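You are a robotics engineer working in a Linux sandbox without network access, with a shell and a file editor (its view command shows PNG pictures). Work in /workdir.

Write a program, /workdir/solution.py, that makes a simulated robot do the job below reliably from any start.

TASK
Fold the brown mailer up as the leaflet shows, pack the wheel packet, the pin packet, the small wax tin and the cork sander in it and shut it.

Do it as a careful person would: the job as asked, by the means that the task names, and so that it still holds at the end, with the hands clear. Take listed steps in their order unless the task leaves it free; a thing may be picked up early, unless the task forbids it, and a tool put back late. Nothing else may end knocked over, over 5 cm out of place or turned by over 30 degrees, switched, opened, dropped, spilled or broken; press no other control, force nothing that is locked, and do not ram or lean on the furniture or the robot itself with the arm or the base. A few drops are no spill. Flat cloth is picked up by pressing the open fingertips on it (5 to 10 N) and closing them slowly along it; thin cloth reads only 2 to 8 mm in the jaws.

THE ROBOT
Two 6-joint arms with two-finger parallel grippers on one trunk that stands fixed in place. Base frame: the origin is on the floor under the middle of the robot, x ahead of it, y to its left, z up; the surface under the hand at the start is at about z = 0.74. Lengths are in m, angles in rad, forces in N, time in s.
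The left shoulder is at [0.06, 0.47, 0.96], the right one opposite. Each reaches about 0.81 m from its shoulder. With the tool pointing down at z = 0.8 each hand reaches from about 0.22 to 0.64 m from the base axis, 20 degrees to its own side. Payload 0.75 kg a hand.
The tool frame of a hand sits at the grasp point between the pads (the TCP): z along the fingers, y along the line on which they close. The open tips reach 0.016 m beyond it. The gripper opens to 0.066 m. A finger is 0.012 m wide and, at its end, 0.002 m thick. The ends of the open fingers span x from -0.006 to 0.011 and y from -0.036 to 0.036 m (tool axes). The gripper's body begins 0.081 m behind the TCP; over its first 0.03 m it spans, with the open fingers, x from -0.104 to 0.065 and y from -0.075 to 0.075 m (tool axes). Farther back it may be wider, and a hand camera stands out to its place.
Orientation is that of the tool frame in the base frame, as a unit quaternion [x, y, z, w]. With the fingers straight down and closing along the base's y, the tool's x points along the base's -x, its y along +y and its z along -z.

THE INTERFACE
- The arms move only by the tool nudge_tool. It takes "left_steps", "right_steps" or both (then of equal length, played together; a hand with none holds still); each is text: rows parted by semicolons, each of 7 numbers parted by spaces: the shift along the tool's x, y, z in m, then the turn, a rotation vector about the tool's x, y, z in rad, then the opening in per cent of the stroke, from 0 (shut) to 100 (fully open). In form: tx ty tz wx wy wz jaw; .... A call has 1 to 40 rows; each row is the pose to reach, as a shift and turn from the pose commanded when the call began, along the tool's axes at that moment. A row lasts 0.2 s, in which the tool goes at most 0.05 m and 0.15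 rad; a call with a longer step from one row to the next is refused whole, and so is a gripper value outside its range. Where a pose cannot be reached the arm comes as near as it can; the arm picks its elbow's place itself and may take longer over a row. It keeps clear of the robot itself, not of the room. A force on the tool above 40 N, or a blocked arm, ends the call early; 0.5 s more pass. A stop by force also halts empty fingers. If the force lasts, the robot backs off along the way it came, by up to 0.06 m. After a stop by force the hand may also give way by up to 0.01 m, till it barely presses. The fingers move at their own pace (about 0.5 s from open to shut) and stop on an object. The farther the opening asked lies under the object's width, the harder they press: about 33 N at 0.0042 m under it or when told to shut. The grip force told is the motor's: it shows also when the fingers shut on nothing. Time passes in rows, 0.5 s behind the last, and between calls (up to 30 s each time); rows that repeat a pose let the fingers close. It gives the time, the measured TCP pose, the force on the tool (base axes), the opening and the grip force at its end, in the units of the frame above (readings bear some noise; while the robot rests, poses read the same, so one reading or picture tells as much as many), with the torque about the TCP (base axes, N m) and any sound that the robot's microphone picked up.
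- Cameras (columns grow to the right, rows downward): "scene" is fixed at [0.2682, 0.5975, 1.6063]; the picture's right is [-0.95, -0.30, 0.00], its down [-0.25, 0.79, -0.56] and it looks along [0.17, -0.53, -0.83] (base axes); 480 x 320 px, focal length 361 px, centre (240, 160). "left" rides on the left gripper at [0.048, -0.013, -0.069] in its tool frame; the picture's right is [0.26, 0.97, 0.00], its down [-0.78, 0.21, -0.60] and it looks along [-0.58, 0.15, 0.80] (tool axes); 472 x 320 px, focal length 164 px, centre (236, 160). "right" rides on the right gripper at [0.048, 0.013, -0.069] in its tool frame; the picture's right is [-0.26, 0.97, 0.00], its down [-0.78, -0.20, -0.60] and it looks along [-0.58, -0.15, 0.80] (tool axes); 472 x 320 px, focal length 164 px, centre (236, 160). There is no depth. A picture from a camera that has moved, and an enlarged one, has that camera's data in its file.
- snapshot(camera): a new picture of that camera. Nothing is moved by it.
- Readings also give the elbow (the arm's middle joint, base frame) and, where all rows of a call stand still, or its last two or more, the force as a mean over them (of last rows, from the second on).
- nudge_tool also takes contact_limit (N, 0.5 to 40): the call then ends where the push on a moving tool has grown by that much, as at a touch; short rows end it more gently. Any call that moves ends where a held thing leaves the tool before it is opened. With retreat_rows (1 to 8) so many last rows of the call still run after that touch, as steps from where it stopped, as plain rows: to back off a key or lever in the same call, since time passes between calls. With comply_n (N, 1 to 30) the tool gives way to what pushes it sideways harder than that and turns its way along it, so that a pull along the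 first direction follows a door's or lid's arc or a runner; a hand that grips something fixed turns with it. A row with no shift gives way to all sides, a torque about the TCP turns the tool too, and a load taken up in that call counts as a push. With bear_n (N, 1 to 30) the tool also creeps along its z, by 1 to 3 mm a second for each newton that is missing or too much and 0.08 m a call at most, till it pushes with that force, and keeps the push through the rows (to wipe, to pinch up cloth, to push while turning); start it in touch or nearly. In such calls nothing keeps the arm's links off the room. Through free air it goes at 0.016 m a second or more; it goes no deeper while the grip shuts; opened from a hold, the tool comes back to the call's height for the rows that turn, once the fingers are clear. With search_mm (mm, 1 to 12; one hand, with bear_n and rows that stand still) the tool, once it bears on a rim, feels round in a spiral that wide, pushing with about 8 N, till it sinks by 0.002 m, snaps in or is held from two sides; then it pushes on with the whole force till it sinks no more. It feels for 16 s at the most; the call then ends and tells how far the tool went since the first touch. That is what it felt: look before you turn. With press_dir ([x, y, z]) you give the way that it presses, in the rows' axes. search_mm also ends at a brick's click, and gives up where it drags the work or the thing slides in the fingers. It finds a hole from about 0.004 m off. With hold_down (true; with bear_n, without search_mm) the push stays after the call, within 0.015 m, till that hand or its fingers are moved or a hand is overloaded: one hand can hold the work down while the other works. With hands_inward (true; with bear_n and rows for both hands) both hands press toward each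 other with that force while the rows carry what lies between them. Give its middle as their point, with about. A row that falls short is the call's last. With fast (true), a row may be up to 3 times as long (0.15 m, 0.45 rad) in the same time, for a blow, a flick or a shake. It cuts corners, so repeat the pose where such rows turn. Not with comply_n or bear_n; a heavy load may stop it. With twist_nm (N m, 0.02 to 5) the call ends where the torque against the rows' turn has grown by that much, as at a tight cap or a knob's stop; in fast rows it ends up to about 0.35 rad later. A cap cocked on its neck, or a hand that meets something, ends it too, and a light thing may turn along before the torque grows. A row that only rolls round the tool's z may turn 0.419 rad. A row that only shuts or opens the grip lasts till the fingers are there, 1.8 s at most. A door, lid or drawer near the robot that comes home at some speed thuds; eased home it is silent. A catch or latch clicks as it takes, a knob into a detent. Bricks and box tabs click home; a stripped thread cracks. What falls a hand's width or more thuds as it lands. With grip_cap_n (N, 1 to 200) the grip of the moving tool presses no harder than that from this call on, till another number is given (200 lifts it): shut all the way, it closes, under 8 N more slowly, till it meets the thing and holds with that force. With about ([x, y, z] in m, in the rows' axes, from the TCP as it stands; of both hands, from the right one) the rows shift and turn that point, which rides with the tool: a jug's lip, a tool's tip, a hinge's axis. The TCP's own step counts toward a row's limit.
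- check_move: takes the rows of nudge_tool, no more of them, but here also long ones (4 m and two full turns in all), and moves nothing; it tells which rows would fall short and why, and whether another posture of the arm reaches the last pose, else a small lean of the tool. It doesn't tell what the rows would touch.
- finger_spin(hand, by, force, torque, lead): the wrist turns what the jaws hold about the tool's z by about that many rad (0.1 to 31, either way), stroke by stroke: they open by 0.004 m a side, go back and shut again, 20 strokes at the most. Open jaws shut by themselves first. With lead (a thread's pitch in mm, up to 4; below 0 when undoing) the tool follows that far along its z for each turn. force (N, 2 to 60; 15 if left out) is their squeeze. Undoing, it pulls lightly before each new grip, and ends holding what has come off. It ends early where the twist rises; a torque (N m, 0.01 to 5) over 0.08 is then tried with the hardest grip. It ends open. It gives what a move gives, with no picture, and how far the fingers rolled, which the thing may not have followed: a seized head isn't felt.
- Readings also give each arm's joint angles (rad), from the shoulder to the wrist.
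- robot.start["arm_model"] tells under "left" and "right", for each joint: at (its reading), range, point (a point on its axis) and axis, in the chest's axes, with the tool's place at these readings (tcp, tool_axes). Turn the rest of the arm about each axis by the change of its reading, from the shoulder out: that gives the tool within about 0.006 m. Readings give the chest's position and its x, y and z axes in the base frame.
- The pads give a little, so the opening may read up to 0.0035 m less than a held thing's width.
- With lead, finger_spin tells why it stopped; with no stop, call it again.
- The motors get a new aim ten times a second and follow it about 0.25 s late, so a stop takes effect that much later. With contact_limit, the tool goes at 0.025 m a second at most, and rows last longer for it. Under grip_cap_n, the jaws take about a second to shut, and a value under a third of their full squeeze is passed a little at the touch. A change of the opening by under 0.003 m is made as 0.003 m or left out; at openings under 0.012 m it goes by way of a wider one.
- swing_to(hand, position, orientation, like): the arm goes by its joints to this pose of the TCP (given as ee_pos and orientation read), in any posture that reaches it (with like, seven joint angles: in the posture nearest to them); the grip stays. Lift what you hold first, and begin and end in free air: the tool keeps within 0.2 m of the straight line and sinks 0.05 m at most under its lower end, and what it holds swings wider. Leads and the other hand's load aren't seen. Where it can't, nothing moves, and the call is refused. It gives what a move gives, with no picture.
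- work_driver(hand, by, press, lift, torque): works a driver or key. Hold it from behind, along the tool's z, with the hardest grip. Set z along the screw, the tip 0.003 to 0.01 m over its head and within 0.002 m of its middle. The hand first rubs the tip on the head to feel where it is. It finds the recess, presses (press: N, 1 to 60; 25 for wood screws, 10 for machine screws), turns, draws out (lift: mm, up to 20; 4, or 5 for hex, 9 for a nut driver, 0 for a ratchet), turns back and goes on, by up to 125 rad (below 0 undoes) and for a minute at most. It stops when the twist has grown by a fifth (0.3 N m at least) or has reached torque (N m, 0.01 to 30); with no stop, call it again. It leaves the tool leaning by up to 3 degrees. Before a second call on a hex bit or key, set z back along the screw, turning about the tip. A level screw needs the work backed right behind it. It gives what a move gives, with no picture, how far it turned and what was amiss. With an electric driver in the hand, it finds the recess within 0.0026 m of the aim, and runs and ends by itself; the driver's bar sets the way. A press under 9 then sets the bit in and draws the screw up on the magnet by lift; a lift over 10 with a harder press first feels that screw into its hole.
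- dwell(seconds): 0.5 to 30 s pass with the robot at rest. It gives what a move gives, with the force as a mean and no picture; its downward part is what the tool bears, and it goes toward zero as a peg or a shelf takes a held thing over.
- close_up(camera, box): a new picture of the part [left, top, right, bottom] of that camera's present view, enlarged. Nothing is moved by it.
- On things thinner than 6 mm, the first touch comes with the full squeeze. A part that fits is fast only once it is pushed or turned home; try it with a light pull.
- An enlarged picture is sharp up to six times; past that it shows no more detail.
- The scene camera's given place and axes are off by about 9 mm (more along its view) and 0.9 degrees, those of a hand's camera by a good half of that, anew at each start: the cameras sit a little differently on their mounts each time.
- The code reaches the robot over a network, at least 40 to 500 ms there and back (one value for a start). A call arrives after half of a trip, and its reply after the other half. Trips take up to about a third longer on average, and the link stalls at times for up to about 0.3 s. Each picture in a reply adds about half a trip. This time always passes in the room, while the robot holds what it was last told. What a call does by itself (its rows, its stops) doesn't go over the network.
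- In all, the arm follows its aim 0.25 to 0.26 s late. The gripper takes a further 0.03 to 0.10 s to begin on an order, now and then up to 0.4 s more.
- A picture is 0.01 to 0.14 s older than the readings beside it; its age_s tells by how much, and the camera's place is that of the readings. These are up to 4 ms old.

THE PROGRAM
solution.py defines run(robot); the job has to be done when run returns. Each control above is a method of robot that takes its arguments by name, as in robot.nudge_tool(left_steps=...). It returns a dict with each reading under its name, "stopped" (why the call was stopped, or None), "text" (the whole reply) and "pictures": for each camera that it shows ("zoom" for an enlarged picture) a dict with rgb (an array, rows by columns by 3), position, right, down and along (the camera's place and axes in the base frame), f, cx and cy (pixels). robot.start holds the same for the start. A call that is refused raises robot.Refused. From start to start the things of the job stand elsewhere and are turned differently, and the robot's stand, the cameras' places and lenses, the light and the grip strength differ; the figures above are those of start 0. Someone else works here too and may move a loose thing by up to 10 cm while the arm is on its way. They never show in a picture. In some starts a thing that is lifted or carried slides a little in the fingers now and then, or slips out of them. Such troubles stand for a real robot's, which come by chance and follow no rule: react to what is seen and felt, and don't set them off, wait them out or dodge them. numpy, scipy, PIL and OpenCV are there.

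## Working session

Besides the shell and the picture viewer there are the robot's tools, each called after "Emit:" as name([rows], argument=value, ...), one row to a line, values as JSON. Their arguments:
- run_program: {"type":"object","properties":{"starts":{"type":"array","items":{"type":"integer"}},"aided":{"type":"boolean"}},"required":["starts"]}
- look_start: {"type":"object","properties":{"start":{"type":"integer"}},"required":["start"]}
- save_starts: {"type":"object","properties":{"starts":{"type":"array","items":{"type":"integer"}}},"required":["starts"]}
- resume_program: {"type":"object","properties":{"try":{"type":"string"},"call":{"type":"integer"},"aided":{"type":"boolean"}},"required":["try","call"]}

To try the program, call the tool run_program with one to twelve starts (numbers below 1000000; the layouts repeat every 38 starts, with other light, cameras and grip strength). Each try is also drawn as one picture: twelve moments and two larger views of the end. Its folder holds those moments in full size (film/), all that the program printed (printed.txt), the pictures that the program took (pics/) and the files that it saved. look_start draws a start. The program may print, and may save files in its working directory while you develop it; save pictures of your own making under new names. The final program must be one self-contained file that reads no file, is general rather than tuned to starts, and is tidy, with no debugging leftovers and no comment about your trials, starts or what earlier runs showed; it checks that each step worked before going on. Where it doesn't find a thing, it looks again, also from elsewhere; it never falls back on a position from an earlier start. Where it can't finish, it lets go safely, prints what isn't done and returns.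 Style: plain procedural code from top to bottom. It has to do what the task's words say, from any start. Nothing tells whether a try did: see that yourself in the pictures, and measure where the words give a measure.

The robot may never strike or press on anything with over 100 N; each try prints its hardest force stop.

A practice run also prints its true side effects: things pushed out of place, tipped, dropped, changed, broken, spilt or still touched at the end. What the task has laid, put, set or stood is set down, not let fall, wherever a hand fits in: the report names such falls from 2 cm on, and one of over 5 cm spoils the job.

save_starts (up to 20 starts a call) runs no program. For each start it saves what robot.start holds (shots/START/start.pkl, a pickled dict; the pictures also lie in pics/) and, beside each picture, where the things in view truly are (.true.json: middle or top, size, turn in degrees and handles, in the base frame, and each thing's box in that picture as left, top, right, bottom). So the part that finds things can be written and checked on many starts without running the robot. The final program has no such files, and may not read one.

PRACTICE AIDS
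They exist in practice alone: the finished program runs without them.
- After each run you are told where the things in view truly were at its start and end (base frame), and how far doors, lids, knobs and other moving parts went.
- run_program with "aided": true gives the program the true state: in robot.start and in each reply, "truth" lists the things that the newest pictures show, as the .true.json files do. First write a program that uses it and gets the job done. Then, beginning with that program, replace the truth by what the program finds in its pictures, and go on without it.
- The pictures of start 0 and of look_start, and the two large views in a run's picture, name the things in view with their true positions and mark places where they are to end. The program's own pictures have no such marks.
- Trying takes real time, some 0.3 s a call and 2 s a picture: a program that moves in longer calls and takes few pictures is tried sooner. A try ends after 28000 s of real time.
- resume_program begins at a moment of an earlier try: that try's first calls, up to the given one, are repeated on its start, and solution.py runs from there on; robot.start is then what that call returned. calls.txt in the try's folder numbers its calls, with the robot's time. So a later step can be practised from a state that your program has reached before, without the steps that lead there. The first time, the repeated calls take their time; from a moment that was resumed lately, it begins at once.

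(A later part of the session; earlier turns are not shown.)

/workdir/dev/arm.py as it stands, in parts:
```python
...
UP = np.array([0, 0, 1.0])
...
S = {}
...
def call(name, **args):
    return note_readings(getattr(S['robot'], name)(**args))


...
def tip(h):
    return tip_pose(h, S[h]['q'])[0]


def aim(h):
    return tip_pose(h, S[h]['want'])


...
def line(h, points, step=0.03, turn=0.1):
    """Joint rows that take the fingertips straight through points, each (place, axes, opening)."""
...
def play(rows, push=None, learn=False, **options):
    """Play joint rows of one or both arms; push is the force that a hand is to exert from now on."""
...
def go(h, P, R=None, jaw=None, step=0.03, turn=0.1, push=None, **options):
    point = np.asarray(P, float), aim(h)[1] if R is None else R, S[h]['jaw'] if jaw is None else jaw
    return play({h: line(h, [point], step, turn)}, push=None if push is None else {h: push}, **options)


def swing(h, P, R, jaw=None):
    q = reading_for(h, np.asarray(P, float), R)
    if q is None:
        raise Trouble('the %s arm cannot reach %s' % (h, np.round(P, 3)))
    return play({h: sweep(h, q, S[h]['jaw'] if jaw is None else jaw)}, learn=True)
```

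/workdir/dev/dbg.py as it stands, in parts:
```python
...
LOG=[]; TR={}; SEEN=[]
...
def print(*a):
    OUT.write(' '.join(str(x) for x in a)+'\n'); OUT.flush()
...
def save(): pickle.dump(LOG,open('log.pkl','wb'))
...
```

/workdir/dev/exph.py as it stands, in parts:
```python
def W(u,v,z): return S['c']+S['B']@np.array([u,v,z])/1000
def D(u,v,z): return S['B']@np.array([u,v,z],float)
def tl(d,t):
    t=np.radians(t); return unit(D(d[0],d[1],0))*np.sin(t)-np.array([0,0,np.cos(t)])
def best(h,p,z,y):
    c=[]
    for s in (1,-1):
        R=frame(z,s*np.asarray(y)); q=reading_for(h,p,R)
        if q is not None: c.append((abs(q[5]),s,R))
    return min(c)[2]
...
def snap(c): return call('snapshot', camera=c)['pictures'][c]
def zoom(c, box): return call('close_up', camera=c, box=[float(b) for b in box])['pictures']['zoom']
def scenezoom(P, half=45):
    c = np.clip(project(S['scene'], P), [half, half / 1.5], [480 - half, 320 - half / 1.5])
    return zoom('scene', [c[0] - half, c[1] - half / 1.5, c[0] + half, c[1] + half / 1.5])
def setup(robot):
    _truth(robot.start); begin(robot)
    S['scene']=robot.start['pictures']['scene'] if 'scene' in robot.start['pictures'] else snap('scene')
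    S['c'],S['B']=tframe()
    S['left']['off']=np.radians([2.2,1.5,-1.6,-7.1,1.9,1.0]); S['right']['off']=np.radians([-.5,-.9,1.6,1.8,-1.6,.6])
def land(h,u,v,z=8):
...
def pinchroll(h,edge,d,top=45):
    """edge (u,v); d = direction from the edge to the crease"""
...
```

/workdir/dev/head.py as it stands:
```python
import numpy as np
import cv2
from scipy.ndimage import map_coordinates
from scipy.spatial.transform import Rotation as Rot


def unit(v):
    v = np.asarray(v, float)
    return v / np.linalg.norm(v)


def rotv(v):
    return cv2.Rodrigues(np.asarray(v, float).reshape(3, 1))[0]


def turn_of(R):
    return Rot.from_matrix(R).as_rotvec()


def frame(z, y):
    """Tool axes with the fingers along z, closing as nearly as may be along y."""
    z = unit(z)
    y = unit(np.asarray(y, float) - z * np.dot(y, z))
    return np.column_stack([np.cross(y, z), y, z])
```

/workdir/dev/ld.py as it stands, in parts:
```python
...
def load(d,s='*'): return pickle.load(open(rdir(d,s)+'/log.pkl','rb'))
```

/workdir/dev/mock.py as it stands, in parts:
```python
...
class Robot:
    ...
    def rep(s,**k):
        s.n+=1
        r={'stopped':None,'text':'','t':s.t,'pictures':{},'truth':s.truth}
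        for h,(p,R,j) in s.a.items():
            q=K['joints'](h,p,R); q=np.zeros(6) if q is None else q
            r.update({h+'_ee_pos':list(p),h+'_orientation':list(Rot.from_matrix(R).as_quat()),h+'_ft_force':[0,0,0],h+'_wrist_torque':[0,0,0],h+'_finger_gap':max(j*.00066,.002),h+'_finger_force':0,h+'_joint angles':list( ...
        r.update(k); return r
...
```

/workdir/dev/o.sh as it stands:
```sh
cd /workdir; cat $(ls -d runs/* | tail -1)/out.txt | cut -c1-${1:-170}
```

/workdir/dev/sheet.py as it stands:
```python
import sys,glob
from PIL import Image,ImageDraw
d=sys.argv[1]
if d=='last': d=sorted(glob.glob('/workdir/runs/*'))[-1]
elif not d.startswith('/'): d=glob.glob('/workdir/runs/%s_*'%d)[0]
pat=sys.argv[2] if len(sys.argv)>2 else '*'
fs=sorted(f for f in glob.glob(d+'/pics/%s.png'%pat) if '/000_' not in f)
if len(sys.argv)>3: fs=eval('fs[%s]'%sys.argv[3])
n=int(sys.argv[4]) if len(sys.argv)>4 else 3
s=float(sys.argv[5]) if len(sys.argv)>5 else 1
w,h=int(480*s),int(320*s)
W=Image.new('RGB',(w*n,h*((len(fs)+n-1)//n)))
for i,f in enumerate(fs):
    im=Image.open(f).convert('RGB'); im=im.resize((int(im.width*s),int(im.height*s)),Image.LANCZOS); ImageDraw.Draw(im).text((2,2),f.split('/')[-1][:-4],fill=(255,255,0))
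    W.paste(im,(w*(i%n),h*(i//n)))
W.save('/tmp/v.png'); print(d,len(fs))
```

```bash
cd /workdir; dev/o.sh; python3 dev/sheet.py last '*' 0:9 4 .6
```

```text
#13 landed -2.5 l [-183.8    0.4   -0.7] F [-2. -1.  9.] g65.7 | box [0. 0. 1.] -84.0 0 
#15 close l [-183.2    0.5   -1. ] F [ 1.  1. 10.] g63.4 | box [0. 0. 2.] -84.0 0 
#16 rolled l [-173.8   -1.    22.1] F [-7. -4. 11.] g57.7 | box [0. 1. 1.] -84.0 0 innerL=35 topL=18
#17 open l [-173.6   -0.3   24.9] F [-3. -1.  5.] g64.4 | box [2. 1. 2.] -84.0 0 innerL=11 topL=4
#18 out l [-162.1    0.7   83.9] F [-1. -1. -4.] g65.9 | box [4. 2. 2.] -84.0 0 innerL=11 topL=4
#31 landed 2.5 r [67.4  1.4  9.2] F [ 0.  0. 10.] g0.0 | box [-2.  1.  1.] -84.0 0 innerL=11 topL=4
#32 hold r [67.9  1.2  9.1] F [ 1. -1. 13.] g0.0 | box [-2.  0.  1.] -84.0 0 innerL=11 topL=4
#34 low l [-224.2   -0.3    5.8] F [-1. -3.  4.] g0.0 | box [0. 0. 1.] -84.0 0 innerL=11 topL=4
#35 under l [-209.7    5.4    7.5] F [-21.  -5.   5.] g0.0 | box [3. 3. 1.] -85.0 0 innerL=20 topL=6
#36 under l [-182.9    2.4    7.2] F [-4. -2.  3.] g0.0 | box [6. 3. 1.] -84.0 0 innerL=30 topL=16
#37 under l [-162.3    3.4    8.8] F [-5. -2.  3.] g0.0 | box [6. 1. 1.] -83.0 0 innerL=30 outerL=10 topL=17
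move cut short: stopped in row 4 (right hand): the force on the tool passed its limit at 40 N (the readings are from after the stop); the commanded pose is now the measur
#38 under l [-151.8    5.     3.9] F [ 0.  1. -2.] g0.0 | box [12.  5.  2.] -83.0 0 innerL=26 outerL=16 topL=17
#40 arc70 l [-119.7    2.7   40.7] F [-3. -2. -6.] g0.0 | box [12.  4.  5.] -82.0 2 earBR=2 earFR=2 innerL=14 outerL=52 outerR=2 topL=8
#42  back l [-138.6    1.2   11.8] F [-1. -3.  2.] g0.0 | box [20.  5.  2.] -82.0 0 earBR=1 earFR=1 innerL=14 outerL=30 topL=9
#43 arc90 l [-104.7    3.2   47.9] F [-3. -1. -3.] g0.0 | box [26.  6.  3.] -82.0 1 earFR=1 innerL=14 outerL=58 outerR=1 topL=8
#45  back l [-138.4    1.1   11.4] F [-1. -2.  4.] g0.0 | box [32.  7.  1.] -82.0 0 earFR=1 innerL=14 outerL=26 topL=8
#46 arc110 l [-87.9   1.9  47.9] F [-4. -3.  2.] g0.0 | box [51.  8.  3.] -81.0 1 earBR=1 earFR=1 innerL=14 outerL=52 topL=8
#48  back l [-138.7    1.7   11.9] F [-1. -3.  2.] g0.0 | box [58.  6.  2.] -79.0 0 earBR=1 earFR=1 innerL=14 outerL=26 topL=8
#49 arc130 l [-73.2   2.   42.9] F [-3. -3.  2.] g0.0 | box [74.  8.  2.] -78.0 0 earBR=1 earFR=1 innerL=15 outerL=44 topL=9
#51  back l [-138.4    1.9   10.9] F [-1. -3.  4.] g0.0 | box [74.  8.  2.] -78.0 0 earBR=1 earFR=1 innerL=14 outerL=26 topL=8
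#52 arc150 l [-60.7   3.8  32.8] F [-4. -4.  3.] g0.0 | box [90.  9.  1.] -79.0 0 earBR=1 earFR=1 innerL=16 outerL=37 topL=9
#54  back l [-139.4    1.2   11.4] F [-1. -4.  3.] g0.0 | box [91.  8.  2.] -79.0 0 earBR=1 earFR=1 innerL=14 outerL=26 topL=8
#55 arc170 l [-53.5   3.   17.6] F [-3. -3.  3.] g0.0 | box [95. 10.  1.] -79.0 0 earBR=1 earFR=1 innerL=16 outerL=35 topL=9
#57  back l [-138.5    1.    11.3] F [-0. -3.  4.] g0.0 | box [94.  9.  2.] -79.0 0 earBR=1 earFR=1 innerL=14 outerL=26 topL=8
#58  later l [-138.3    4.4   11. ] F [-0. -1.  2.] g0.0 | box [94.  9.  2.] -79.0 0 earBR=1 earFR=1 innerL=14 outerL=26 topL=8
/workdir/runs/015_start36 8
```

View /tmp/v.png

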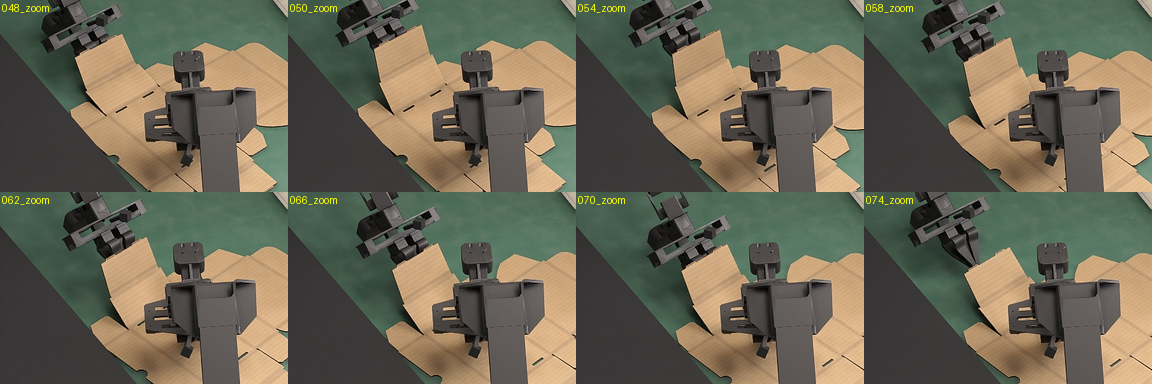

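```bash
cd /workdir
cat > dev/exp.py <<'E'
def wallpose(hinge,d,a,r,R0):
    """tips at radius r from the crease, wall at angle a; d from edge to crease"""
    M=rotv(D(-d[1],d[0],0)*np.radians(a-90))
    return W(*hinge,1.5-2)+M@(UP*r/1000),M@R0
def run(robot):
    setup(robot)
    try:
        h='left'; d=(1,0); hinge=(-89.9,84)
        pinchroll(h,(-141.8,84),d,52)
        R0=best(h,W(*hinge,40),-UP,D(1,0,0))
        P,R=wallpose(hinge,d,42,36,R0)
        swing(h,P-R[:,2]*.04+UP*.05,R,80)
        go(h,P-R[:,2]*.03,step=.01,learn=True); rep('pre')
        go(h,P,step=.005); rep('in'); snap(h)
        go(h,P,jaw=0,grip_cap_n=15); rep('grip'); snap(h)
        a0=42
        for a in (70,90,110,125,140):
            play({h:line(h,[(*wallpose(hinge,d,b,36,R0),0) for b in np.linspace(a0,a,8)[1:]])}); rep('at%d'%a)
            a0=a-35
            go(h,aim(h)[0],jaw=70); rep(' open')
            play({h:line(h,[(*wallpose(hinge,d,b,36,R0),70) for b in np.linspace(a,a0,8)[1:]])}); rep(' free')
            if a==110: call('dwell',seconds=20); rep(' later'); scenezoom(W(-100,0,30),60)
            go(h,aim(h)[0],jaw=0); rep(' grip')
        play({h:line(h,[(*wallpose(hinge,d,b,36,R0),0) for b in np.linspace(a0,140,8)[1:]])}); call('dwell',seconds=20); rep('held140')
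        go(h,aim(h)[0],jaw=70); rep(' open')
        play({h:line(h,[(*wallpose(hinge,d,b,36,R0),70) for b in np.linspace(140,105,8)[1:]])}); rep(' free')
        call('dwell',seconds=30); rep(' later');call('dwell',seconds=30); rep(' later')
        go(h,aim(h)[0],jaw=0); rep(' grip')
        for a in (70,50):
            play({h:line(h,[(*wallpose(hinge,d,b,36,R0),0) for b in np.linspace(105,a,8)[1:]])}); rep('at%d'%a)
            go(h,aim(h)[0],jaw=70); rep(' open')
            play({h:line(h,[(*wallpose(hinge,d,b,36,R0),70) for b in np.linspace(a,85,8)[1:]])}); rep(' free')
            go(h,aim(h)[0],jaw=0); rep(' grip')
    finally:
        save()
E
dev/b.sh head.py kin.py arm.py model.py dbg.py exph.py exp.py; python3 dev/mock.py 36
```

```text
ok 36 64 calls 192 s
```

Emit:
run_program(starts=[36], aided=true)

```text
start 36: the program ran to its end; ended at 202 s after 63 calls; force stops 0; side effects: none; picture: runs/016_start36/film.png
truly, at the start (base frame, m): brown mailer middle [0.33, 0.13, 0.741], turned -84.0 degrees; wheel packet middle [0.423, -0.206, 0.765], turned -6.0 degrees; brown mailer inside top [0.334, 0.13, 0.743], turned -84.0 degrees; pin packet middle [0.421, -0.278, 0.765], turned 7.0 degrees; small wax tin middle [0.329, -0.206, 0.765], turned -90.0 degrees; cork sander middle [0.329, -0.278, 0.765], turned -12.0 degrees; goods board middle [0.375, -0.24, 0.748], turned -90.0 degrees; brown mailer right outer wall middle [0.343, 0.008, 0.741], turned to -0.0 degrees (shut 90.0, open 0.0); brown mailer right back ear middle [0.426, 0.024, 0.741], turned to 0.0 degrees (shut 90.0, open 0.0); brown mailer back wall middle [0.416, 0.139, 0.741], turned to -0.0 degrees (shut 90.0, open 0.0); brown mailer right wall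 top middle [0.346, -0.024, 0.741], turned to 0.0 degrees (shut 90.0, open 0.0); brown mailer right front ear middle [0.258, 0.007, 0.741], turned to -0.0 degrees (shut 90.0, open 0.0); brown mailer front wall middle [0.246, 0.121, 0.741], turned to 0.0 degrees (shut 90.0, open 0.0); brown mailer right inner wall middle [0.35, -0.056, 0.741], turned to 0.0 degrees (shut 90.0, open 0.0); brown mailer right lid wing middle [0.51, 0.045, 0.741], turned to 0.0 degrees (shut 90.0, open 0.0); brown mailer lid middle [0.499, 0.147, 0.741], turned to -0.0 degrees (shut 90.0, open 0.0)
truly, at the end (base frame, m): brown mailer middle [0.289, 0.112, 0.742], turned -90.0 degrees; wheel packet middle [0.423, -0.206, 0.765], turned -6.0 degrees; brown mailer inside top [0.293, 0.112, 0.743], turned -90.0 degrees; pin packet middle [0.421, -0.278, 0.765], turned 7.0 degrees; small wax tin middle [0.329, -0.206, 0.765], turned -90.0 degrees; cork sander middle [0.329, -0.278, 0.765], turned -12.0 degrees; brown mailer left back ear middle [0.372, 0.225, 0.752], turned to 25.8 degrees (shut 90.0, open 0.0); brown mailer left lid wing middle [0.458, 0.217, 0.742], turned to 0.8 degrees (shut 90.0, open 0.0); brown mailer back wall middle [0.374, 0.113, 0.742], turned to -0.0 degrees (shut 90.0, open 0.0); brown mailer lid middle [0.458, 0.113, 0.742], turned to 0.0 degrees (shut 90.0, open 0.0); brown mailer left outer wall middle [0.288, 0.235, 0.742], turned to 0.4 degrees (shut 90.0, open 0.0); brown mailer left wall top middle [0.288, 0.267, 0.742], turned to -0.4 degrees (shut 90.0, open 0.0); brown mailer left inner wall middle [0.287, 0.299, 0.742], turned to -0.3 degrees (shut 90.0, open 0.0); brown mailer tuck flap middle [0.538, 0.114, 0.742], turned to 1.3 degrees (shut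 90.0, open 0.0); brown mailer left front ear middle [0.204, 0.226, 0.742], turned to 0.7 degrees (shut 90.0, open 0.0); brown mailer right lid wing middle [0.46, 0.01, 0.742], turned to 1.2 degrees (shut 90.0, open 0.0)
truly, parts that move: brown mailer right outer wall turns from 90 (shut) to 0 (open) degrees: -0 at the start, -0 to -0 on the way, -0 at the end; brown mailer right back ear turns from 90 (shut) to 0 (open) degrees: 0 at the start, 0 to 0.4 on the way, 0.4 at the end; brown mailer back wall turns from 90 (shut) to 0 (open) degrees: -0 at the start, -1.5 to -0 on the way, -0 at the end; brown mailer right wall top turns from 90 (shut) to 0 (open) degrees: 0 at the start, 0 to 0 on the way, 0 at the end; brown mailer right front ear turns from 90 (shut) to 0 (open) degrees: -0 at the start, -0 to -0 on the way, -0 at the end; brown mailer front wall turns from 90 (shut) to 0 (open) degrees: 0 at the start, 0 to 0.7 on the way, 0.7 at the end; brown mailer right inner wall turns from 90 (shut) to 0 (open) degrees: 0 at the start, 0 to 0 on the way, 0 at the end; brown mailer right lid wing turns from 90 (shut) to 0 (open) degrees: 0 at the start, 0 to 1.2 on the way, 1.2 at the end
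```

```bash
cd /workdir; dev/o.sh; python3 dev/sheet.py last '*' 0:9 3 .7
```

```text
#15 landed -5.5 l [-112.7   83.5   -1.9] F [-3. -4. 10.] g65.5 | box [0. 1. 2.] -84.0 0 
#17 close l [-111.7   83.7   -1.7] F [ 2.  2. 10.] g63.1 | box [0. 1. 2.] -84.0 0 
#18 rolled l [-101.5   81.3   19.8] F [-9. -4.  8.] g50.3 | box [2. 1. 2.] -84.0 0 earBL=25
#19 open l [-100.6   82.5   25.1] F [-4. -1.  2.] g65.0 | box [8. 2. 2.] -84.0 0 earBL=25
#20 out l [-89.3  82.6  84.4] F [-1. -1. -4.] g65.9 | box [19.  1. 59.] -84.0 2 back=-2 earBL=25
#22 pre l [-139.6   83.5   43. ] F [-1. -6.  2.] g53.1 | box [-21. -36.   2.] -90.0 0 earBL=19 flap=1 wingL=1
#23 in l [-117.4   84.2   24. ] F [-1. -4.  2.] g53.1 | box [-17. -38.   2.] -90.0 0 earBL=18 flap=1 wingL=1
#25 grip l [-115.9   85.    23.5] F [-2. -4.  3.] g35.4 | box [-14. -39.   2.] -90.0 0 earBL=26 flap=1 wingL=1
#27 at70 l [-102.7   81.9   33.2] F [-2. -3. -1.] g0.0 | box [ -6. -44.   2.] -90.0 0 earBL=26 flap=1 wingL=1 wingR=1
#28  open l [-102.5   82.9   33.4] F [-2. -4.  2.] g45.8 | box [ -6. -44.   2.] -90.0 0 earBL=26 flap=1 wingL=1 wingR=1
#29  free l [-118.8   84.7   20.9] F [1. 2. 1.] g45.8 | box [ -6. -44.   2.] -90.0 0 earBL=26 flap=1 wingL=1
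#30  grip l [-119.7   84.6   20.1] F [1. 1. 2.] g0.0 | box [ -6. -44.   2.] -90.0 0 earBL=26 flap=1 wingL=1
#31 at90 l [-90.8  81.5  35.1] F [-5. -5.  2.] g0.0 | box [ -5. -44.   2.] -90.0 0 earBL=26 flap=1 wingL=1 wingR=1
#32  open l [-90.1  81.7  35.3] F [-1. -2.  2.] g46.8 | box [ -5. -44.   2.] -90.0 0 earBL=26 flap=1 wingL=1 wingR=1
#33  free l [-109.9   82.4   29. ] F [1. 1. 2.] g46.8 | box [ -5. -44.   2.] -90.0 0 earBL=26 flap=1 wingL=1 wingR=1
#34  grip l [-110.2   84.2   29. ] F [1. 1. 2.] g23.0 | box [ -5. -44.   2.] -90.0 0 earBL=26 flap=1 wingL=1 wingR=1
#35 at110 l [-77.7  82.2  33. ] F [-5. -5.  2.] g0.0 | box [ -5. -44.   2.] -90.0 0 earBL=26 flap=1 wingL=1 wingR=1
#36  open l [-78.2  82.7  32.6] F [-6. -5.  0.] g45.6 | box [ -5. -44.   2.] -90.0 0 earBL=26 flap=1 wingL=1 wingR=1
#37  free l [-98.3  83.7  33.8] F [ 3.  5. -3.] g45.6 | box [ -5. -44.   2.] -90.0 0 earBL=26 flap=1 wingL=1 wingR=1
#38  later l [-98.4  83.9  36.1] F [ 2.  3. -2.] g45.6 | box [ -5. -44.   2.] -90.0 0 earBL=26 flap=1 wingL=1 wingR=1
#40  grip l [-98.9  82.6  32.4] F [-1. -2.  2.] g9.9 | box [ -5. -44.   2.] -90.0 0 earBL=26 flap=1 wingL=1 wingR=1
#41 at125 l [-70.   81.7  27.7] F [-7. -5.  2.] g0.0 | box [ -5. -44.   2.] -90.0 0 earBL=26 flap=1 wingL=1 wingR=1
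#42  open l [-69.8  82.   27.7] F [-6. -6.  2.] g46.1 | box [ -5. -44.   2.] -90.0 0 earBL=26 flap=1 wingL=1 wingR=1
#43  free l [-89.4  83.9  35.8] F [ 4.  5. -3.] g46.1 | box [ -5. -44.   2.] -90.0 0 earBL=26 flap=1 wingL=1 wingR=1
#44  grip l [-89.1  84.2  36.1] F [ 4.  6. -2.] g0.0 | box [ -5. -44.   2.] -90.0 0 earBL=26 flap=1 wingL=1 wingR=1
#45 at140 l [-62.9  82.3  21.7] F [-10.  -7.   2.] g0.0 | box [ -5. -44.   2.] -90.0 0 earBL=26 flap=1 wingL=1 wingR=1
#46  open l [-63.   83.1  22. ] F [-10.  -6.   2.] g46.1 | box [ -5. -44.   2.] -90.0 0 earBL=26 flap=1 wingL=1 wingR=1
#47  free l [-78.2  83.5  35.5] F [ 6.  6. -2.] g46.1 | box [ -6. -44.   2.] -90.0 0 earBL=26 flap=1 wingL=1 wingR=1
#48  grip l [-79.3  83.2  34.7] F [ 6.  6. -3.] g10.4 | box [ -6. -44.   2.] -90.0 0 earBL=26 flap=1 wingL=1 wingR=1
#50 held140 l [-61.5  81.5  20.4] F [-5. -3.  2.] g0.0 | box [ -6. -44.   2.] -90.0 0 earBL=26 flap=1 wingL=1 wingR=1
#51  open l [-63.   83.1  21.9] F [-8. -7.  1.] g46.1 | box [ -6. -44.   2.] -90.0 0 earBL=26 flap=1 wingL=1 wingR=1
#52  free l [-79.2  83.8  34.5] F [ 6.  5. -2.] g46.1 | box [ -6. -44.   2.] -90.0 0 earBL=26 flap=1 wingL=1 wingR=1
#53  later l [-79.5  83.6  37.8] F [ 3.  3. -2.] g46.1 | box [ -6. -44.   2.] -90.0 0 earBL=26 flap=1 wingL=1 wingR=1
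#54  later l [-78.7  84.5  40.8] F [ 1.  1. -1.] g46.1 | box [ -6. -44.   2.] -90.0 0 earBL=26 flap=1 wingL=1 wingR=1
#55  grip l [-81.   83.5  33.1] F [-3. -2.  2.] g12.5 | box [ -6. -44.   2.] -90.0 0 earBL=26 flap=1 wingL=1 wingR=1
#56 at70 l [-101.4   84.2   33.5] F [ 3.  5. -3.] g0.0 | box [ -6. -44.   2.] -90.0 0 earBL=26 flap=1 wingL=1 wingR=1
#57  open l [-102.7   84.8   34. ] F [ 3.  3. -3.] g46.1 | box [ -6. -44.   2.] -90.0 0 earBL=26 flap=1 wingL=1 wingR=1
#58  free l [-93.6  82.4  35. ] F [-4. -4.  2.] g46.1 | box [ -6. -44.   2.] -90.0 0 earBL=26 flap=1 wingL=1 wingR=1
#59  grip l [-92.1  83.8  34.7] F [-1. -2.  1.] g14.7 | box [ -6. -44.   2.] -90.0 0 earBL=26 flap=1 wingL=1 wingR=1
#60 at50 l [-113.1   84.    27. ] F [1. 2. 1.] g0.0 | box [ -6. -44.   2.] -90.0 0 earBL=26 flap=1 wingL=1 wingR=1
#61  open l [-112.9   82.8   26. ] F [1. 1. 2.] g45.8 | box [ -6. -44.   2.] -90.0 0 earBL=26 flap=1 wingL=1
#62  free l [-93.7  82.3  35. ] F [-4. -4.  1.] g45.8 | box [ -6. -44.   2.] -90.0 0 earBL=26 flap=1 wingL=1 wingR=1
#63  grip l [-93.4  82.8  34.9] F [-3. -4.  0.] g23.1 | box [ -6. -44.   2.] -90.0 0 earBL=26 flap=1 wingL=1 wingR=1
/workdir/runs/016_start36 3
```

View /tmp/v.png

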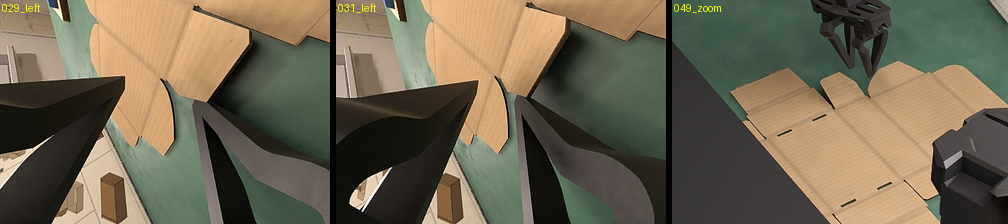

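```bash
cd /workdir; cat > dev/exp.py <<'E'
def run(robot):
    setup(robot)
    try:
        h='left'; edge=(-141.8,84); d=np.array((1.,0)); m=np.array(edge)+d*29
        R=best(h,W(*m,0),tl(d,2),D(*d,0))
        swing(h,W(*m,80),R,100)
        go(h,W(*m,30),step=.01,learn=True)
        land(h,*m); zoom(h,[116,60,356,220])
        P=tip(h); go(h,P,push=[0,0,-8]); go(h,P,push=[0,0,-8],jaw=75,grip_cap_n=4); rep('close',h); zoom(h,[116,60,356,220])
        P=tip(h); piv=P+D(*d,0)*(S[h]['gap']/2+.001); rows=[]
        for a in (8,16,24,34,44,52):
            M=rotv(D(-d[1],d[0],0)*np.radians(a))
            go(h,piv+M@(P-piv),M@R,turn=.06,push=[0,0,-8]); rep('rolled',h); zoom(h,[116,60,356,220])
        go(h,aim(h)[0],push=[0,0,-8],jaw=100); rep('open',h); zoom(h,[116,60,356,220])
        go(h,aim(h)[0]+UP*.02,grip_cap_n=200); rep('out',h); zoom(h,[116,60,356,220]); scenezoom(W(-100,80,30),40)
        print(LOG[-3][2]['text'])
    finally:
        save()
E
dev/b.sh head.py kin.py arm.py model.py dbg.py exph.py exp.py; python3 dev/mock.py 36; sed -n 17,26p runs/016_start36/calls.txt | cut -c1-200; python3 - <<'E'
import sys; sys.path.insert(0,'/workdir/dev')
from ld import *
L=load(16)
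for i in range(16,22):
    print(i,L[i][2]['left_finger_gap'],L[i][2]['left_finger_force'],[l for l in L[i][2]['text'].split('\n') if not l.startswith(('left_','right','t:','chest','left joints'))])
E
```

```text
ok 36 37 calls 28 s
17 18.4 s nudge_tool
18 22.3 s nudge_tool
19 23.7 s nudge_tool
20 25.0 s nudge_tool
21 29.5 s nudge_tool
22 31.4 s nudge_tool
23 33.3 s nudge_tool
24 33.5 s snapshot
25 34.5 s nudge_tool
26 34.7 s snapshot
16 0.0631 8.6 []
17 0.0503 0.1 []
18 0.065 0.0 []
19 0.0659 0.0 []
20 0.0531 0.1 []
21 0.0531 0.0 []
```

Emit:
run_program(starts=[36], aided=true)

```text
start 36: the program ran to its end; ended at 32 s after 35 calls; force stops 0; side effects: none; picture: runs/017_start36/film.png
truly, at the start (base frame, m): brown mailer middle [0.33, 0.13, 0.741], turned -84.0 degrees; wheel packet middle [0.423, -0.206, 0.765], turned -6.0 degrees; brown mailer inside top [0.334, 0.13, 0.743], turned -84.0 degrees; pin packet middle [0.421, -0.278, 0.765], turned 7.0 degrees; small wax tin middle [0.329, -0.206, 0.765], turned -90.0 degrees; cork sander middle [0.329, -0.278, 0.765], turned -12.0 degrees; goods board middle [0.375, -0.24, 0.748], turned -90.0 degrees; brown mailer right outer wall middle [0.343, 0.008, 0.741], turned to -0.0 degrees (shut 90.0, open 0.0); brown mailer right back ear middle [0.426, 0.024, 0.741], turned to 0.0 degrees (shut 90.0, open 0.0); brown mailer back wall middle [0.416, 0.139, 0.741], turned to -0.0 degrees (shut 90.0, open 0.0); brown mailer right wall top middle [0.346, -0.024, 0.741], turned to 0.0 degrees (shut 90.0, open 0.0); brown mailer right front ear middle [0.258, 0.007, 0.741], turned to -0.0 degrees (shut 90.0, open 0.0); brown mailer front wall middle [0.246, 0.121, 0.741], turned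 to 0.0 degrees (shut 90.0, open 0.0); brown mailer right inner wall middle [0.35, -0.056, 0.741], turned to 0.0 degrees (shut 90.0, open 0.0); brown mailer right lid wing middle [0.51, 0.045, 0.741], turned to 0.0 degrees (shut 90.0, open 0.0); brown mailer lid middle [0.499, 0.147, 0.741], turned to -0.0 degrees (shut 90.0, open 0.0)
truly, at the end (base frame, m): brown mailer middle [0.332, 0.125, 0.742], turned -85.0 degrees; wheel packet middle [0.423, -0.206, 0.765], turned -6.0 degrees; brown mailer inside top [0.336, 0.125, 0.743], turned -85.0 degrees; pin packet middle [0.421, -0.278, 0.765], turned 7.0 degrees; small wax tin middle [0.329, -0.206, 0.765], turned -90.0 degrees; cork sander middle [0.329, -0.278, 0.765], turned -12.0 degrees; brown mailer left back ear middle [0.405, 0.245, 0.751], turned to 22.8 degrees (shut 90.0, open 0.0); brown mailer left lid wing middle [0.492, 0.243, 0.742], turned to 0.2 degrees (shut 90.0, open 0.0); brown mailer left outer wall middle [0.32, 0.246, 0.742], turned to 0.1 degrees (shut 90.0, open 0.0); brown mailer back wall middle [0.417, 0.133, 0.742], turned to -0.0 degrees (shut 90.0, open 0.0); brown mailer left wall top middle [0.317, 0.279, 0.742], turned to -0.0 degrees (shut 90.0, open 0.0); brown mailer left inner wall middle [0.314, 0.31, 0.742], turned to -0.0 degrees (shut 90.0, open 0.0); brown mailer lid middle [0.501, 0.14, 0.742], turned to 0.0 degrees (shut 90.0, open 0.0); brown mailer left front ear middle [0.237, 0.231, 0.742], turned to 0.0 degrees (shut 90.0, open 0.0); brown mailer tuck flap middle [0.58, 0.148, 0.742], turned to -0.0 degrees (shut 90.0, open 0.0); brown mailer front wall middle [0.247, 0.117, 0.742], turned to -0.0 degrees (shut 90.0, open 0.0)
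truly, parts that move: brown mailer right outer wall turns from 90 (shut) to 0 (open) degrees: -0 at the start, -0 to -0 on the way, -0 at the end; brown mailer right back ear turns from 90 (shut) to 0 (open) degrees: 0 at the start, 0 to 0 on the way, 0 at the end; brown mailer back wall turns from 90 (shut) to 0 (open) degrees: -0 at the start, -0 to 0.1 on the way, -0 at the end; brown mailer right wall top turns from 90 (shut) to 0 (open) degrees: 0 at the start, 0 to 0 on the way, 0 at the end; brown mailer right front ear turns from 90 (shut) to 0 (open) degrees: -0 at the start, -0 to -0 on the way, -0 at the end; brown mailer front wall turns from 90 (shut) to 0 (open) degrees: 0 at the start, 0 to 0 on the way, -0 at the end; brown mailer right inner wall turns from 90 (shut) to 0 (open) degrees: 0 at the start, 0 to 0 on the way, 0 at the end; brown mailer right lid wing turns from 90 (shut) to 0 (open) degrees: 0 at the start, 0 to 0 on the way, 0 at the end
```

```bash
cd /workdir; dev/o.sh | head -12; python3 dev/sheet.py last '*' 0:12 4 .7
```

```text
#14 landed -4.0 l [-112.7   83.2   -1.7] F [-4. -6.  8.] g65.7 | box [1. 1. 2.] -84.0 0 
#17 close l [-113.2   83.4   -1.2] F [4. 3. 1.] g58.2 | box [1. 1. 2.] -84.0 0 
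#19 rolled l [-115.7   82.6    2.4] F [-6. -5. 13.] g51.0 | box [2. 1. 2.] -84.0 0 earBL=9
#21 rolled l [-115.1   82.8    5.9] F [-5. -3. 10.] g50.8 | box [2. 1. 2.] -84.0 0 earBL=17
#23 rolled l [-113.9   82.3    9.6] F [-7. -6. 14.] g50.5 | box [2. 1. 2.] -84.0 0 earBL=25
#25 rolled l [-111.6   82.2   13.6] F [-7. -5. 12.] g50.1 | box [2. 1. 2.] -84.0 0 earBL=35
#27 rolled l [-108.3   81.9   16.9] F [-8. -5. 11.] g49.7 | box [2. 1. 2.] -84.0 0 earBL=45
move cut short: stopped in row 3 (left hand): the held thing left the tool; the commanded pose is now the measured one
#29 rolled l [-105.4   81.8   19.6] F [6. 4. 4.] g49.4 | box [3. 1. 2.] -84.0 0 earBL=52
#31 open l [-105.9   83.8   24.6] F [-1.  1.  7.] g64.0 | box [4. 2. 2.] -85.0 0 earBL=23
#33 out l [-100.6   84.    49.8] F [ 5.  5. -4.] g65.9 | box [5. 1. 2.] -85.0 0 earBL=23
t: 30.9
/workdir/runs/017_start36 11
```

View /tmp/v.png

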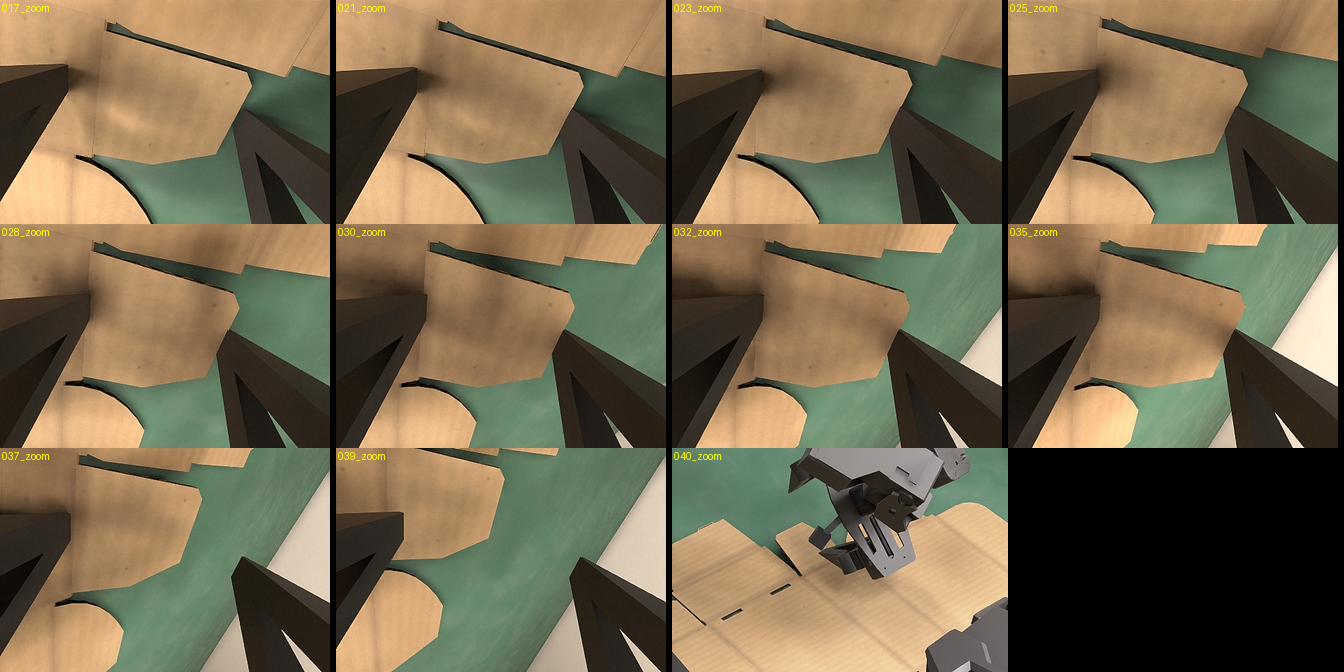

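```bash
cd /workdir
cat > dev/exp.py <<'E'
def wallpose(hinge,d,a,r,R0):
    """tips at radius r from the crease, wall at angle a; d from edge to crease"""
    M=rotv(D(-d[1],d[0],0)*np.radians(a-90))
    return W(*hinge,1.5-2)+M@(UP*r/1000),M@R0
def run(robot):
    setup(robot)
    try:
        h='left'; d=(1,0); hinge=(-89.9,84)
        pinchroll(h,(-145,84),d,44)
        if TR['brown mailer']['centre'][2]>.745: return
        R0=best(h,W(*hinge,40),-UP,D(1,0,0))
        P,R=wallpose(hinge,d,40,34,R0)
        swing(h,P-R[:,2]*.04+UP*.05,R,85)
        go(h,P-R[:,2]*.03,step=.01,learn=True); rep('pre')
        go(h,P,step=.005); rep('in'); snap(h)
        go(h,P,jaw=0,grip_cap_n=15); rep('grip'); snap(h)
        if S[h]['gap']>.006: return
        a0=40
        for a in (70,90,110,125,140):
            play({h:line(h,[(*wallpose(hinge,d,b,34,R0),0) for b in np.linspace(a0,a,8)[1:]])}); rep('at%d'%a)
            a0=.7*(a-19)+5
            go(h,aim(h)[0],jaw=60); rep(' open')
            play({h:line(h,[(*wallpose(hinge,d,b,34,R0),60) for b in np.linspace(a,a0,8)[1:]])}); rep(' free')
            if a==110: call('dwell',seconds=20); rep(' later'); scenezoom(W(-100,0,30),60)
            go(h,aim(h)[0],jaw=0)
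        play({h:line(h,[(*wallpose(hinge,d,b,34,R0),0) for b in np.linspace(a0,140,8)[1:]])}); call('dwell',seconds=20); rep('held140')
        go(h,aim(h)[0],jaw=70); rep(' open')
        play({h:line(h,[(*wallpose(hinge,d,b,34,R0),70) for b in np.linspace(140,100,8)[1:]])}); rep(' free')
        call('dwell',seconds=30); rep(' later');call('dwell',seconds=30); rep(' later')
        for a in (70,50):
            go(h,aim(h)[0],jaw=0)
            play({h:line(h,[(*wallpose(hinge,d,b,34,R0),0) for b in np.linspace(90,a,8)[1:]])}); rep('at%d'%a)
            go(h,aim(h)[0],jaw=70); rep(' open')
            play({h:line(h,[(*wallpose(hinge,d,b,34,R0),70) for b in np.linspace(a,80,8)[1:]])}); rep(' free')
    finally:
        save()
E
dev/b.sh head.py kin.py arm.py model.py dbg.py exph.py exp.py; python3 dev/mock.py 36
```

```text
ok 36 63 calls 196 s
```

Emit:
run_program(starts=[36], aided=true)

```text
start 36: the program ran to its end; ended at 34 s after 25 calls; force stops 0; side effects: post box left back ear is still touched; picture: runs/018_start36/film.png
truly, at the start (base frame, m): brown mailer middle [0.33, 0.13, 0.741], turned -84.0 degrees; wheel packet middle [0.423, -0.206, 0.765], turned -6.0 degrees; brown mailer inside top [0.334, 0.13, 0.743], turned -84.0 degrees; pin packet middle [0.421, -0.278, 0.765], turned 7.0 degrees; small wax tin middle [0.329, -0.206, 0.765], turned -90.0 degrees; cork sander middle [0.329, -0.278, 0.765], turned -12.0 degrees; goods board middle [0.375, -0.24, 0.748], turned -90.0 degrees; brown mailer right outer wall middle [0.343, 0.008, 0.741], turned to -0.0 degrees (shut 90.0, open 0.0); brown mailer right back ear middle [0.426, 0.024, 0.741], turned to 0.0 degrees (shut 90.0, open 0.0); brown mailer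 back wall middle [0.416, 0.139, 0.741], turned to -0.0 degrees (shut 90.0, open 0.0); brown mailer right wall top middle [0.346, -0.024, 0.741], turned to 0.0 degrees (shut 90.0, open 0.0); brown mailer right front ear middle [0.258, 0.007, 0.741], turned to -0.0 degrees (shut 90.0, open 0.0); brown mailer front wall middle [0.246, 0.121, 0.741], turned to 0.0 degrees (shut 90.0, open 0.0); brown mailer right inner wall middle [0.35, -0.056, 0.741], turned to 0.0 degrees (shut 90.0, open 0.0); brown mailer right lid wing middle [0.51, 0.045, 0.741], turned to 0.0 degrees (shut 90.0, open 0.0); brown mailer lid middle [0.499, 0.147, 0.741], turned to -0.0 degrees (shut 90.0, open 0.0)
truly, at the end (base frame, m): brown mailer middle [0.331, 0.124, 0.743], turned -84.0 degrees; wheel packet middle [0.423, -0.206, 0.765], turned -6.0 degrees; brown mailer inside top [0.335, 0.125, 0.745], turned -84.0 degrees; pin packet middle [0.421, -0.278, 0.765], turned 7.0 degrees; small wax tin middle [0.329, -0.206, 0.765], turned -90.0 degrees; cork sander middle [0.329, -0.278, 0.765], turned -12.0 degrees; brown mailer left back ear middle [0.402, 0.244, 0.757], turned to 28.9 degrees (shut 90.0, open 0.0); brown mailer left outer wall middle [0.318, 0.246, 0.745], turned to 0.1 degrees (shut 90.0, open 0.0); brown mailer left wall top middle [0.314, 0.278, 0.745], turned to -0.0 degrees (shut 90.0, open 0.0); brown mailer left lid wing middle [0.489, 0.245, 0.745], turned to 0.3 degrees (shut 90.0, open 0.0); brown mailer left inner wall middle [0.311, 0.31, 0.746], turned to -0.0 degrees (shut 90.0, open 0.0); brown mailer back wall middle [0.416, 0.133, 0.743], turned to -0.0 degrees (shut 90.0, open 0.0); brown mailer lid middle [0.499, 0.142, 0.743], turned to 0.0 degrees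 (shut 90.0, open 0.0); brown mailer left front ear middle [0.235, 0.229, 0.745], turned to 0.0 degrees (shut 90.0, open 0.0); brown mailer tuck flap middle [0.579, 0.151, 0.743], turned to -0.0 degrees (shut 90.0, open 0.0); brown mailer front wall middle [0.246, 0.115, 0.743], turned to -0.0 degrees (shut 90.0, open 0.0)
truly, parts that move: brown mailer right outer wall turns from 90 (shut) to 0 (open) degrees: -0 at the start, -0 to -0 on the way, -0 at the end; brown mailer right back ear turns from 90 (shut) to 0 (open) degrees: 0 at the start, 0 to 0 on the way, 0 at the end; brown mailer back wall turns from 90 (shut) to 0 (open) degrees: -0 at the start, -0 to 0.2 on the way, -0 at the end; brown mailer right wall top turns from 90 (shut) to 0 (open) degrees: 0 at the start, 0 to 0 on the way, 0 at the end; brown mailer right front ear turns from 90 (shut) to 0 (open) degrees: -0 at the start, -0 to -0 on the way, -0 at the end; brown mailer front wall turns from 90 (shut) to 0 (open) degrees: 0 at the start, 0 to 0 on the way, -0 at the end; brown mailer right inner wall turns from 90 (shut) to 0 (open) degrees: 0 at the start, 0 to 0 on the way, 0 at the end; brown mailer right lid wing turns from 90 (shut) to 0 (open) degrees: 0 at the start, 0 to 0 on the way, 0 at the end
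```

```bash
cd /workdir; dev/o.sh
```

```text
#14 landed -4.0 l [-115.9   83.5   -1.4] F [-1. -4.  8.] g65.8 | box [0. 0. 2.] -84.0 0 
#16 close l [-115.1   83.4   -1.5] F [2. 1. 5.] g60.1 | box [-1.  0.  2.] -84.0 0 
#17 rolled l [-108.3   81.9   18.7] F [-8. -5. 12.] g54.7 | box [-2.  0.  2.] -84.0 0 earBL=50
#18 open l [-109.7   82.4   21.1] F [-7. -4. 16.] g62.2 | box [-1.  0.  2.] -84.0 0 earBL=20
#19 out l [-95.4  84.   79. ] F [ 0. -1. -3.] g65.7 | box [0. 0. 2.] -84.0 0 earBL=20
#21 pre l [-139.2   82.6   39.9] F [-1. -4.  3.] g55.7 | box [0. 0. 2.] -84.0 0 earBL=20
#22 in l [-116.1   83.2   20.7] F [-1. -4.  4.] g55.7 | box [0. 0. 2.] -84.0 0 earBL=20
#24 grip l [-116.    83.8   20.3] F [-1. -4.  3.] g21.0 | box [3. 1. 2.] -84.0 0 earBL=27
```

```bash
cd /workdir; cat >> dev/arm.py <<'E'


def grip(h, jaw, force=200):
    """Move only the fingers; gives the gap at which they come to rest."""
    S[h]['jaw'] = jaw
    for _ in range(4):
        gap = S[h]['gap']
        call('nudge_tool', **{h + '_steps': '0 0 0 0 0 0 %.1f' % jaw}, grip_cap_n=force)
        if abs(S[h]['gap'] - gap) < 0.001 or abs(S[h]['gap'] - 0.00066 * jaw) < 0.001:
            break
    return S[h]['gap']
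E
sed -i "s/go(h,P,jaw=0,grip_cap_n=15)/grip(h,0,15)/; s/go(h,aim(h)\[0\],jaw=0)/grip(h,0,15)/; s/go(h,aim(h)\[0\],jaw=\([67]\)0)/grip(h,\10)/" dev/exp.py
sed -i "s/P=tip(h); go(h,P,push=\[0,0,-8\]); go(h,P,push=\[0,0,-8\],jaw=75,grip_cap_n=4)/P=tip(h); go(h,P,push=[0,0,-8]); grip(h,75,4)/; s/go(h,aim(h)\[0\],push=\[0,0,-8\],jaw=100)/grip(h,100)/" dev/exph.py
dev/b.sh head.py kin.py arm.py model.py dbg.py exph.py exp.py; python3 dev/mock.py 36
```

```text
ok 36 71 calls 204 s
```

Emit:
run_program(starts=[36], aided=true)

```text
start 36: the program ran to its end; ended at 215 s after 61 calls; force stops 0; side effects: none; picture: runs/019_start36/film.png
truly, at the start (base frame, m): brown mailer middle [0.33, 0.13, 0.741], turned -84.0 degrees; wheel packet middle [0.423, -0.206, 0.765], turned -6.0 degrees; brown mailer inside top [0.334, 0.13, 0.743], turned -84.0 degrees; pin packet middle [0.421, -0.278, 0.765], turned 7.0 degrees; small wax tin middle [0.329, -0.206, 0.765], turned -90.0 degrees; cork sander middle [0.329, -0.278, 0.765], turned -12.0 degrees; goods board middle [0.375, -0.24, 0.748], turned -90.0 degrees; brown mailer right outer wall middle [0.343, 0.008, 0.741], turned to -0.0 degrees (shut 90.0, open 0.0); brown mailer right back ear middle [0.426, 0.024, 0.741], turned to 0.0 degrees (shut 90.0, open 0.0); brown mailer back wall middle [0.416, 0.139, 0.741], turned to -0.0 degrees (shut 90.0, open 0.0); brown mailer right wall top middle [0.346, -0.024, 0.741], turned to 0.0 degrees (shut 90.0, open 0.0); brown mailer right front ear middle [0.258, 0.007, 0.741], turned to -0.0 degrees (shut 90.0, open 0.0); brown mailer front wall middle [0.246, 0.121, 0.741], turned to 0.0 degrees (shut 90.0, open 0.0); brown mailer right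 inner wall middle [0.35, -0.056, 0.741], turned to 0.0 degrees (shut 90.0, open 0.0); brown mailer right lid wing middle [0.51, 0.045, 0.741], turned to 0.0 degrees (shut 90.0, open 0.0); brown mailer lid middle [0.499, 0.147, 0.741], turned to -0.0 degrees (shut 90.0, open 0.0)
truly, at the end (base frame, m): brown mailer middle [0.331, 0.126, 0.742], turned -83.0 degrees; wheel packet middle [0.423, -0.206, 0.765], turned -6.0 degrees; brown mailer inside top [0.335, 0.126, 0.743], turned -83.0 degrees; pin packet middle [0.421, -0.278, 0.765], turned 7.0 degrees; small wax tin middle [0.329, -0.206, 0.765], turned -90.0 degrees; cork sander middle [0.329, -0.278, 0.765], turned -12.0 degrees; brown mailer left back ear middle [0.401, 0.25, 0.742], turned to 0.2 degrees (shut 90.0, open 0.0); brown mailer left outer wall middle [0.317, 0.248, 0.742], turned to 0.2 degrees (shut 90.0, open 0.0); brown mailer left lid wing middle [0.488, 0.248, 0.742], turned to 0.3 degrees (shut 90.0, open 0.0); brown mailer back wall middle [0.416, 0.136, 0.741], turned to -0.0 degrees (shut 90.0, open 0.0); brown mailer left wall top middle [0.313, 0.28, 0.742], turned to -0.0 degrees (shut 90.0, open 0.0); brown mailer left inner wall middle [0.309, 0.311, 0.742], turned to -0.0 degrees (shut 90.0, open 0.0); brown mailer lid middle [0.499, 0.145, 0.742], turned to 0.1 degrees (shut 90.0, open 0.0); brown mailer left front ear middle [0.234, 0.23, 0.742], turned to 0.0 degrees (shut 90.0, open 0.0); brown mailer front wall middle [0.246, 0.116, 0.742], turned to -0.0 degrees (shut 90.0, open 0.0); brown mailer tuck flap middle [0.579, 0.154, 0.742], turned to -0.0 degrees (shut 90.0, open 0.0)
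truly, parts that move: brown mailer right outer wall turns from 90 (shut) to 0 (open) degrees: -0 at the start, -0 to -0 on the way, -0 at the end; brown mailer right back ear turns from 90 (shut) to 0 (open) degrees: 0 at the start, 0 to 0 on the way, 0 at the end; brown mailer back wall turns from 90 (shut) to 0 (open) degrees: -0 at the start, -0 to 0.2 on the way, -0 at the end; brown mailer right wall top turns from 90 (shut) to 0 (open) degrees: 0 at the start, 0 to 0 on the way, 0 at the end; brown mailer right front ear turns from 90 (shut) to 0 (open) degrees: -0 at the start, -0 to -0 on the way, -0 at the end; brown mailer front wall turns from 90 (shut) to 0 (open) degrees: 0 at the start, 0 to 0 on the way, -0 at the end; brown mailer right inner wall turns from 90 (shut) to 0 (open) degrees: 0 at the start, 0 to 0 on the way, 0 at the end; brown mailer right lid wing turns from 90 (shut) to 0 (open) degrees: 0 at the start, 0 to 0 on the way, 0 at the end
```

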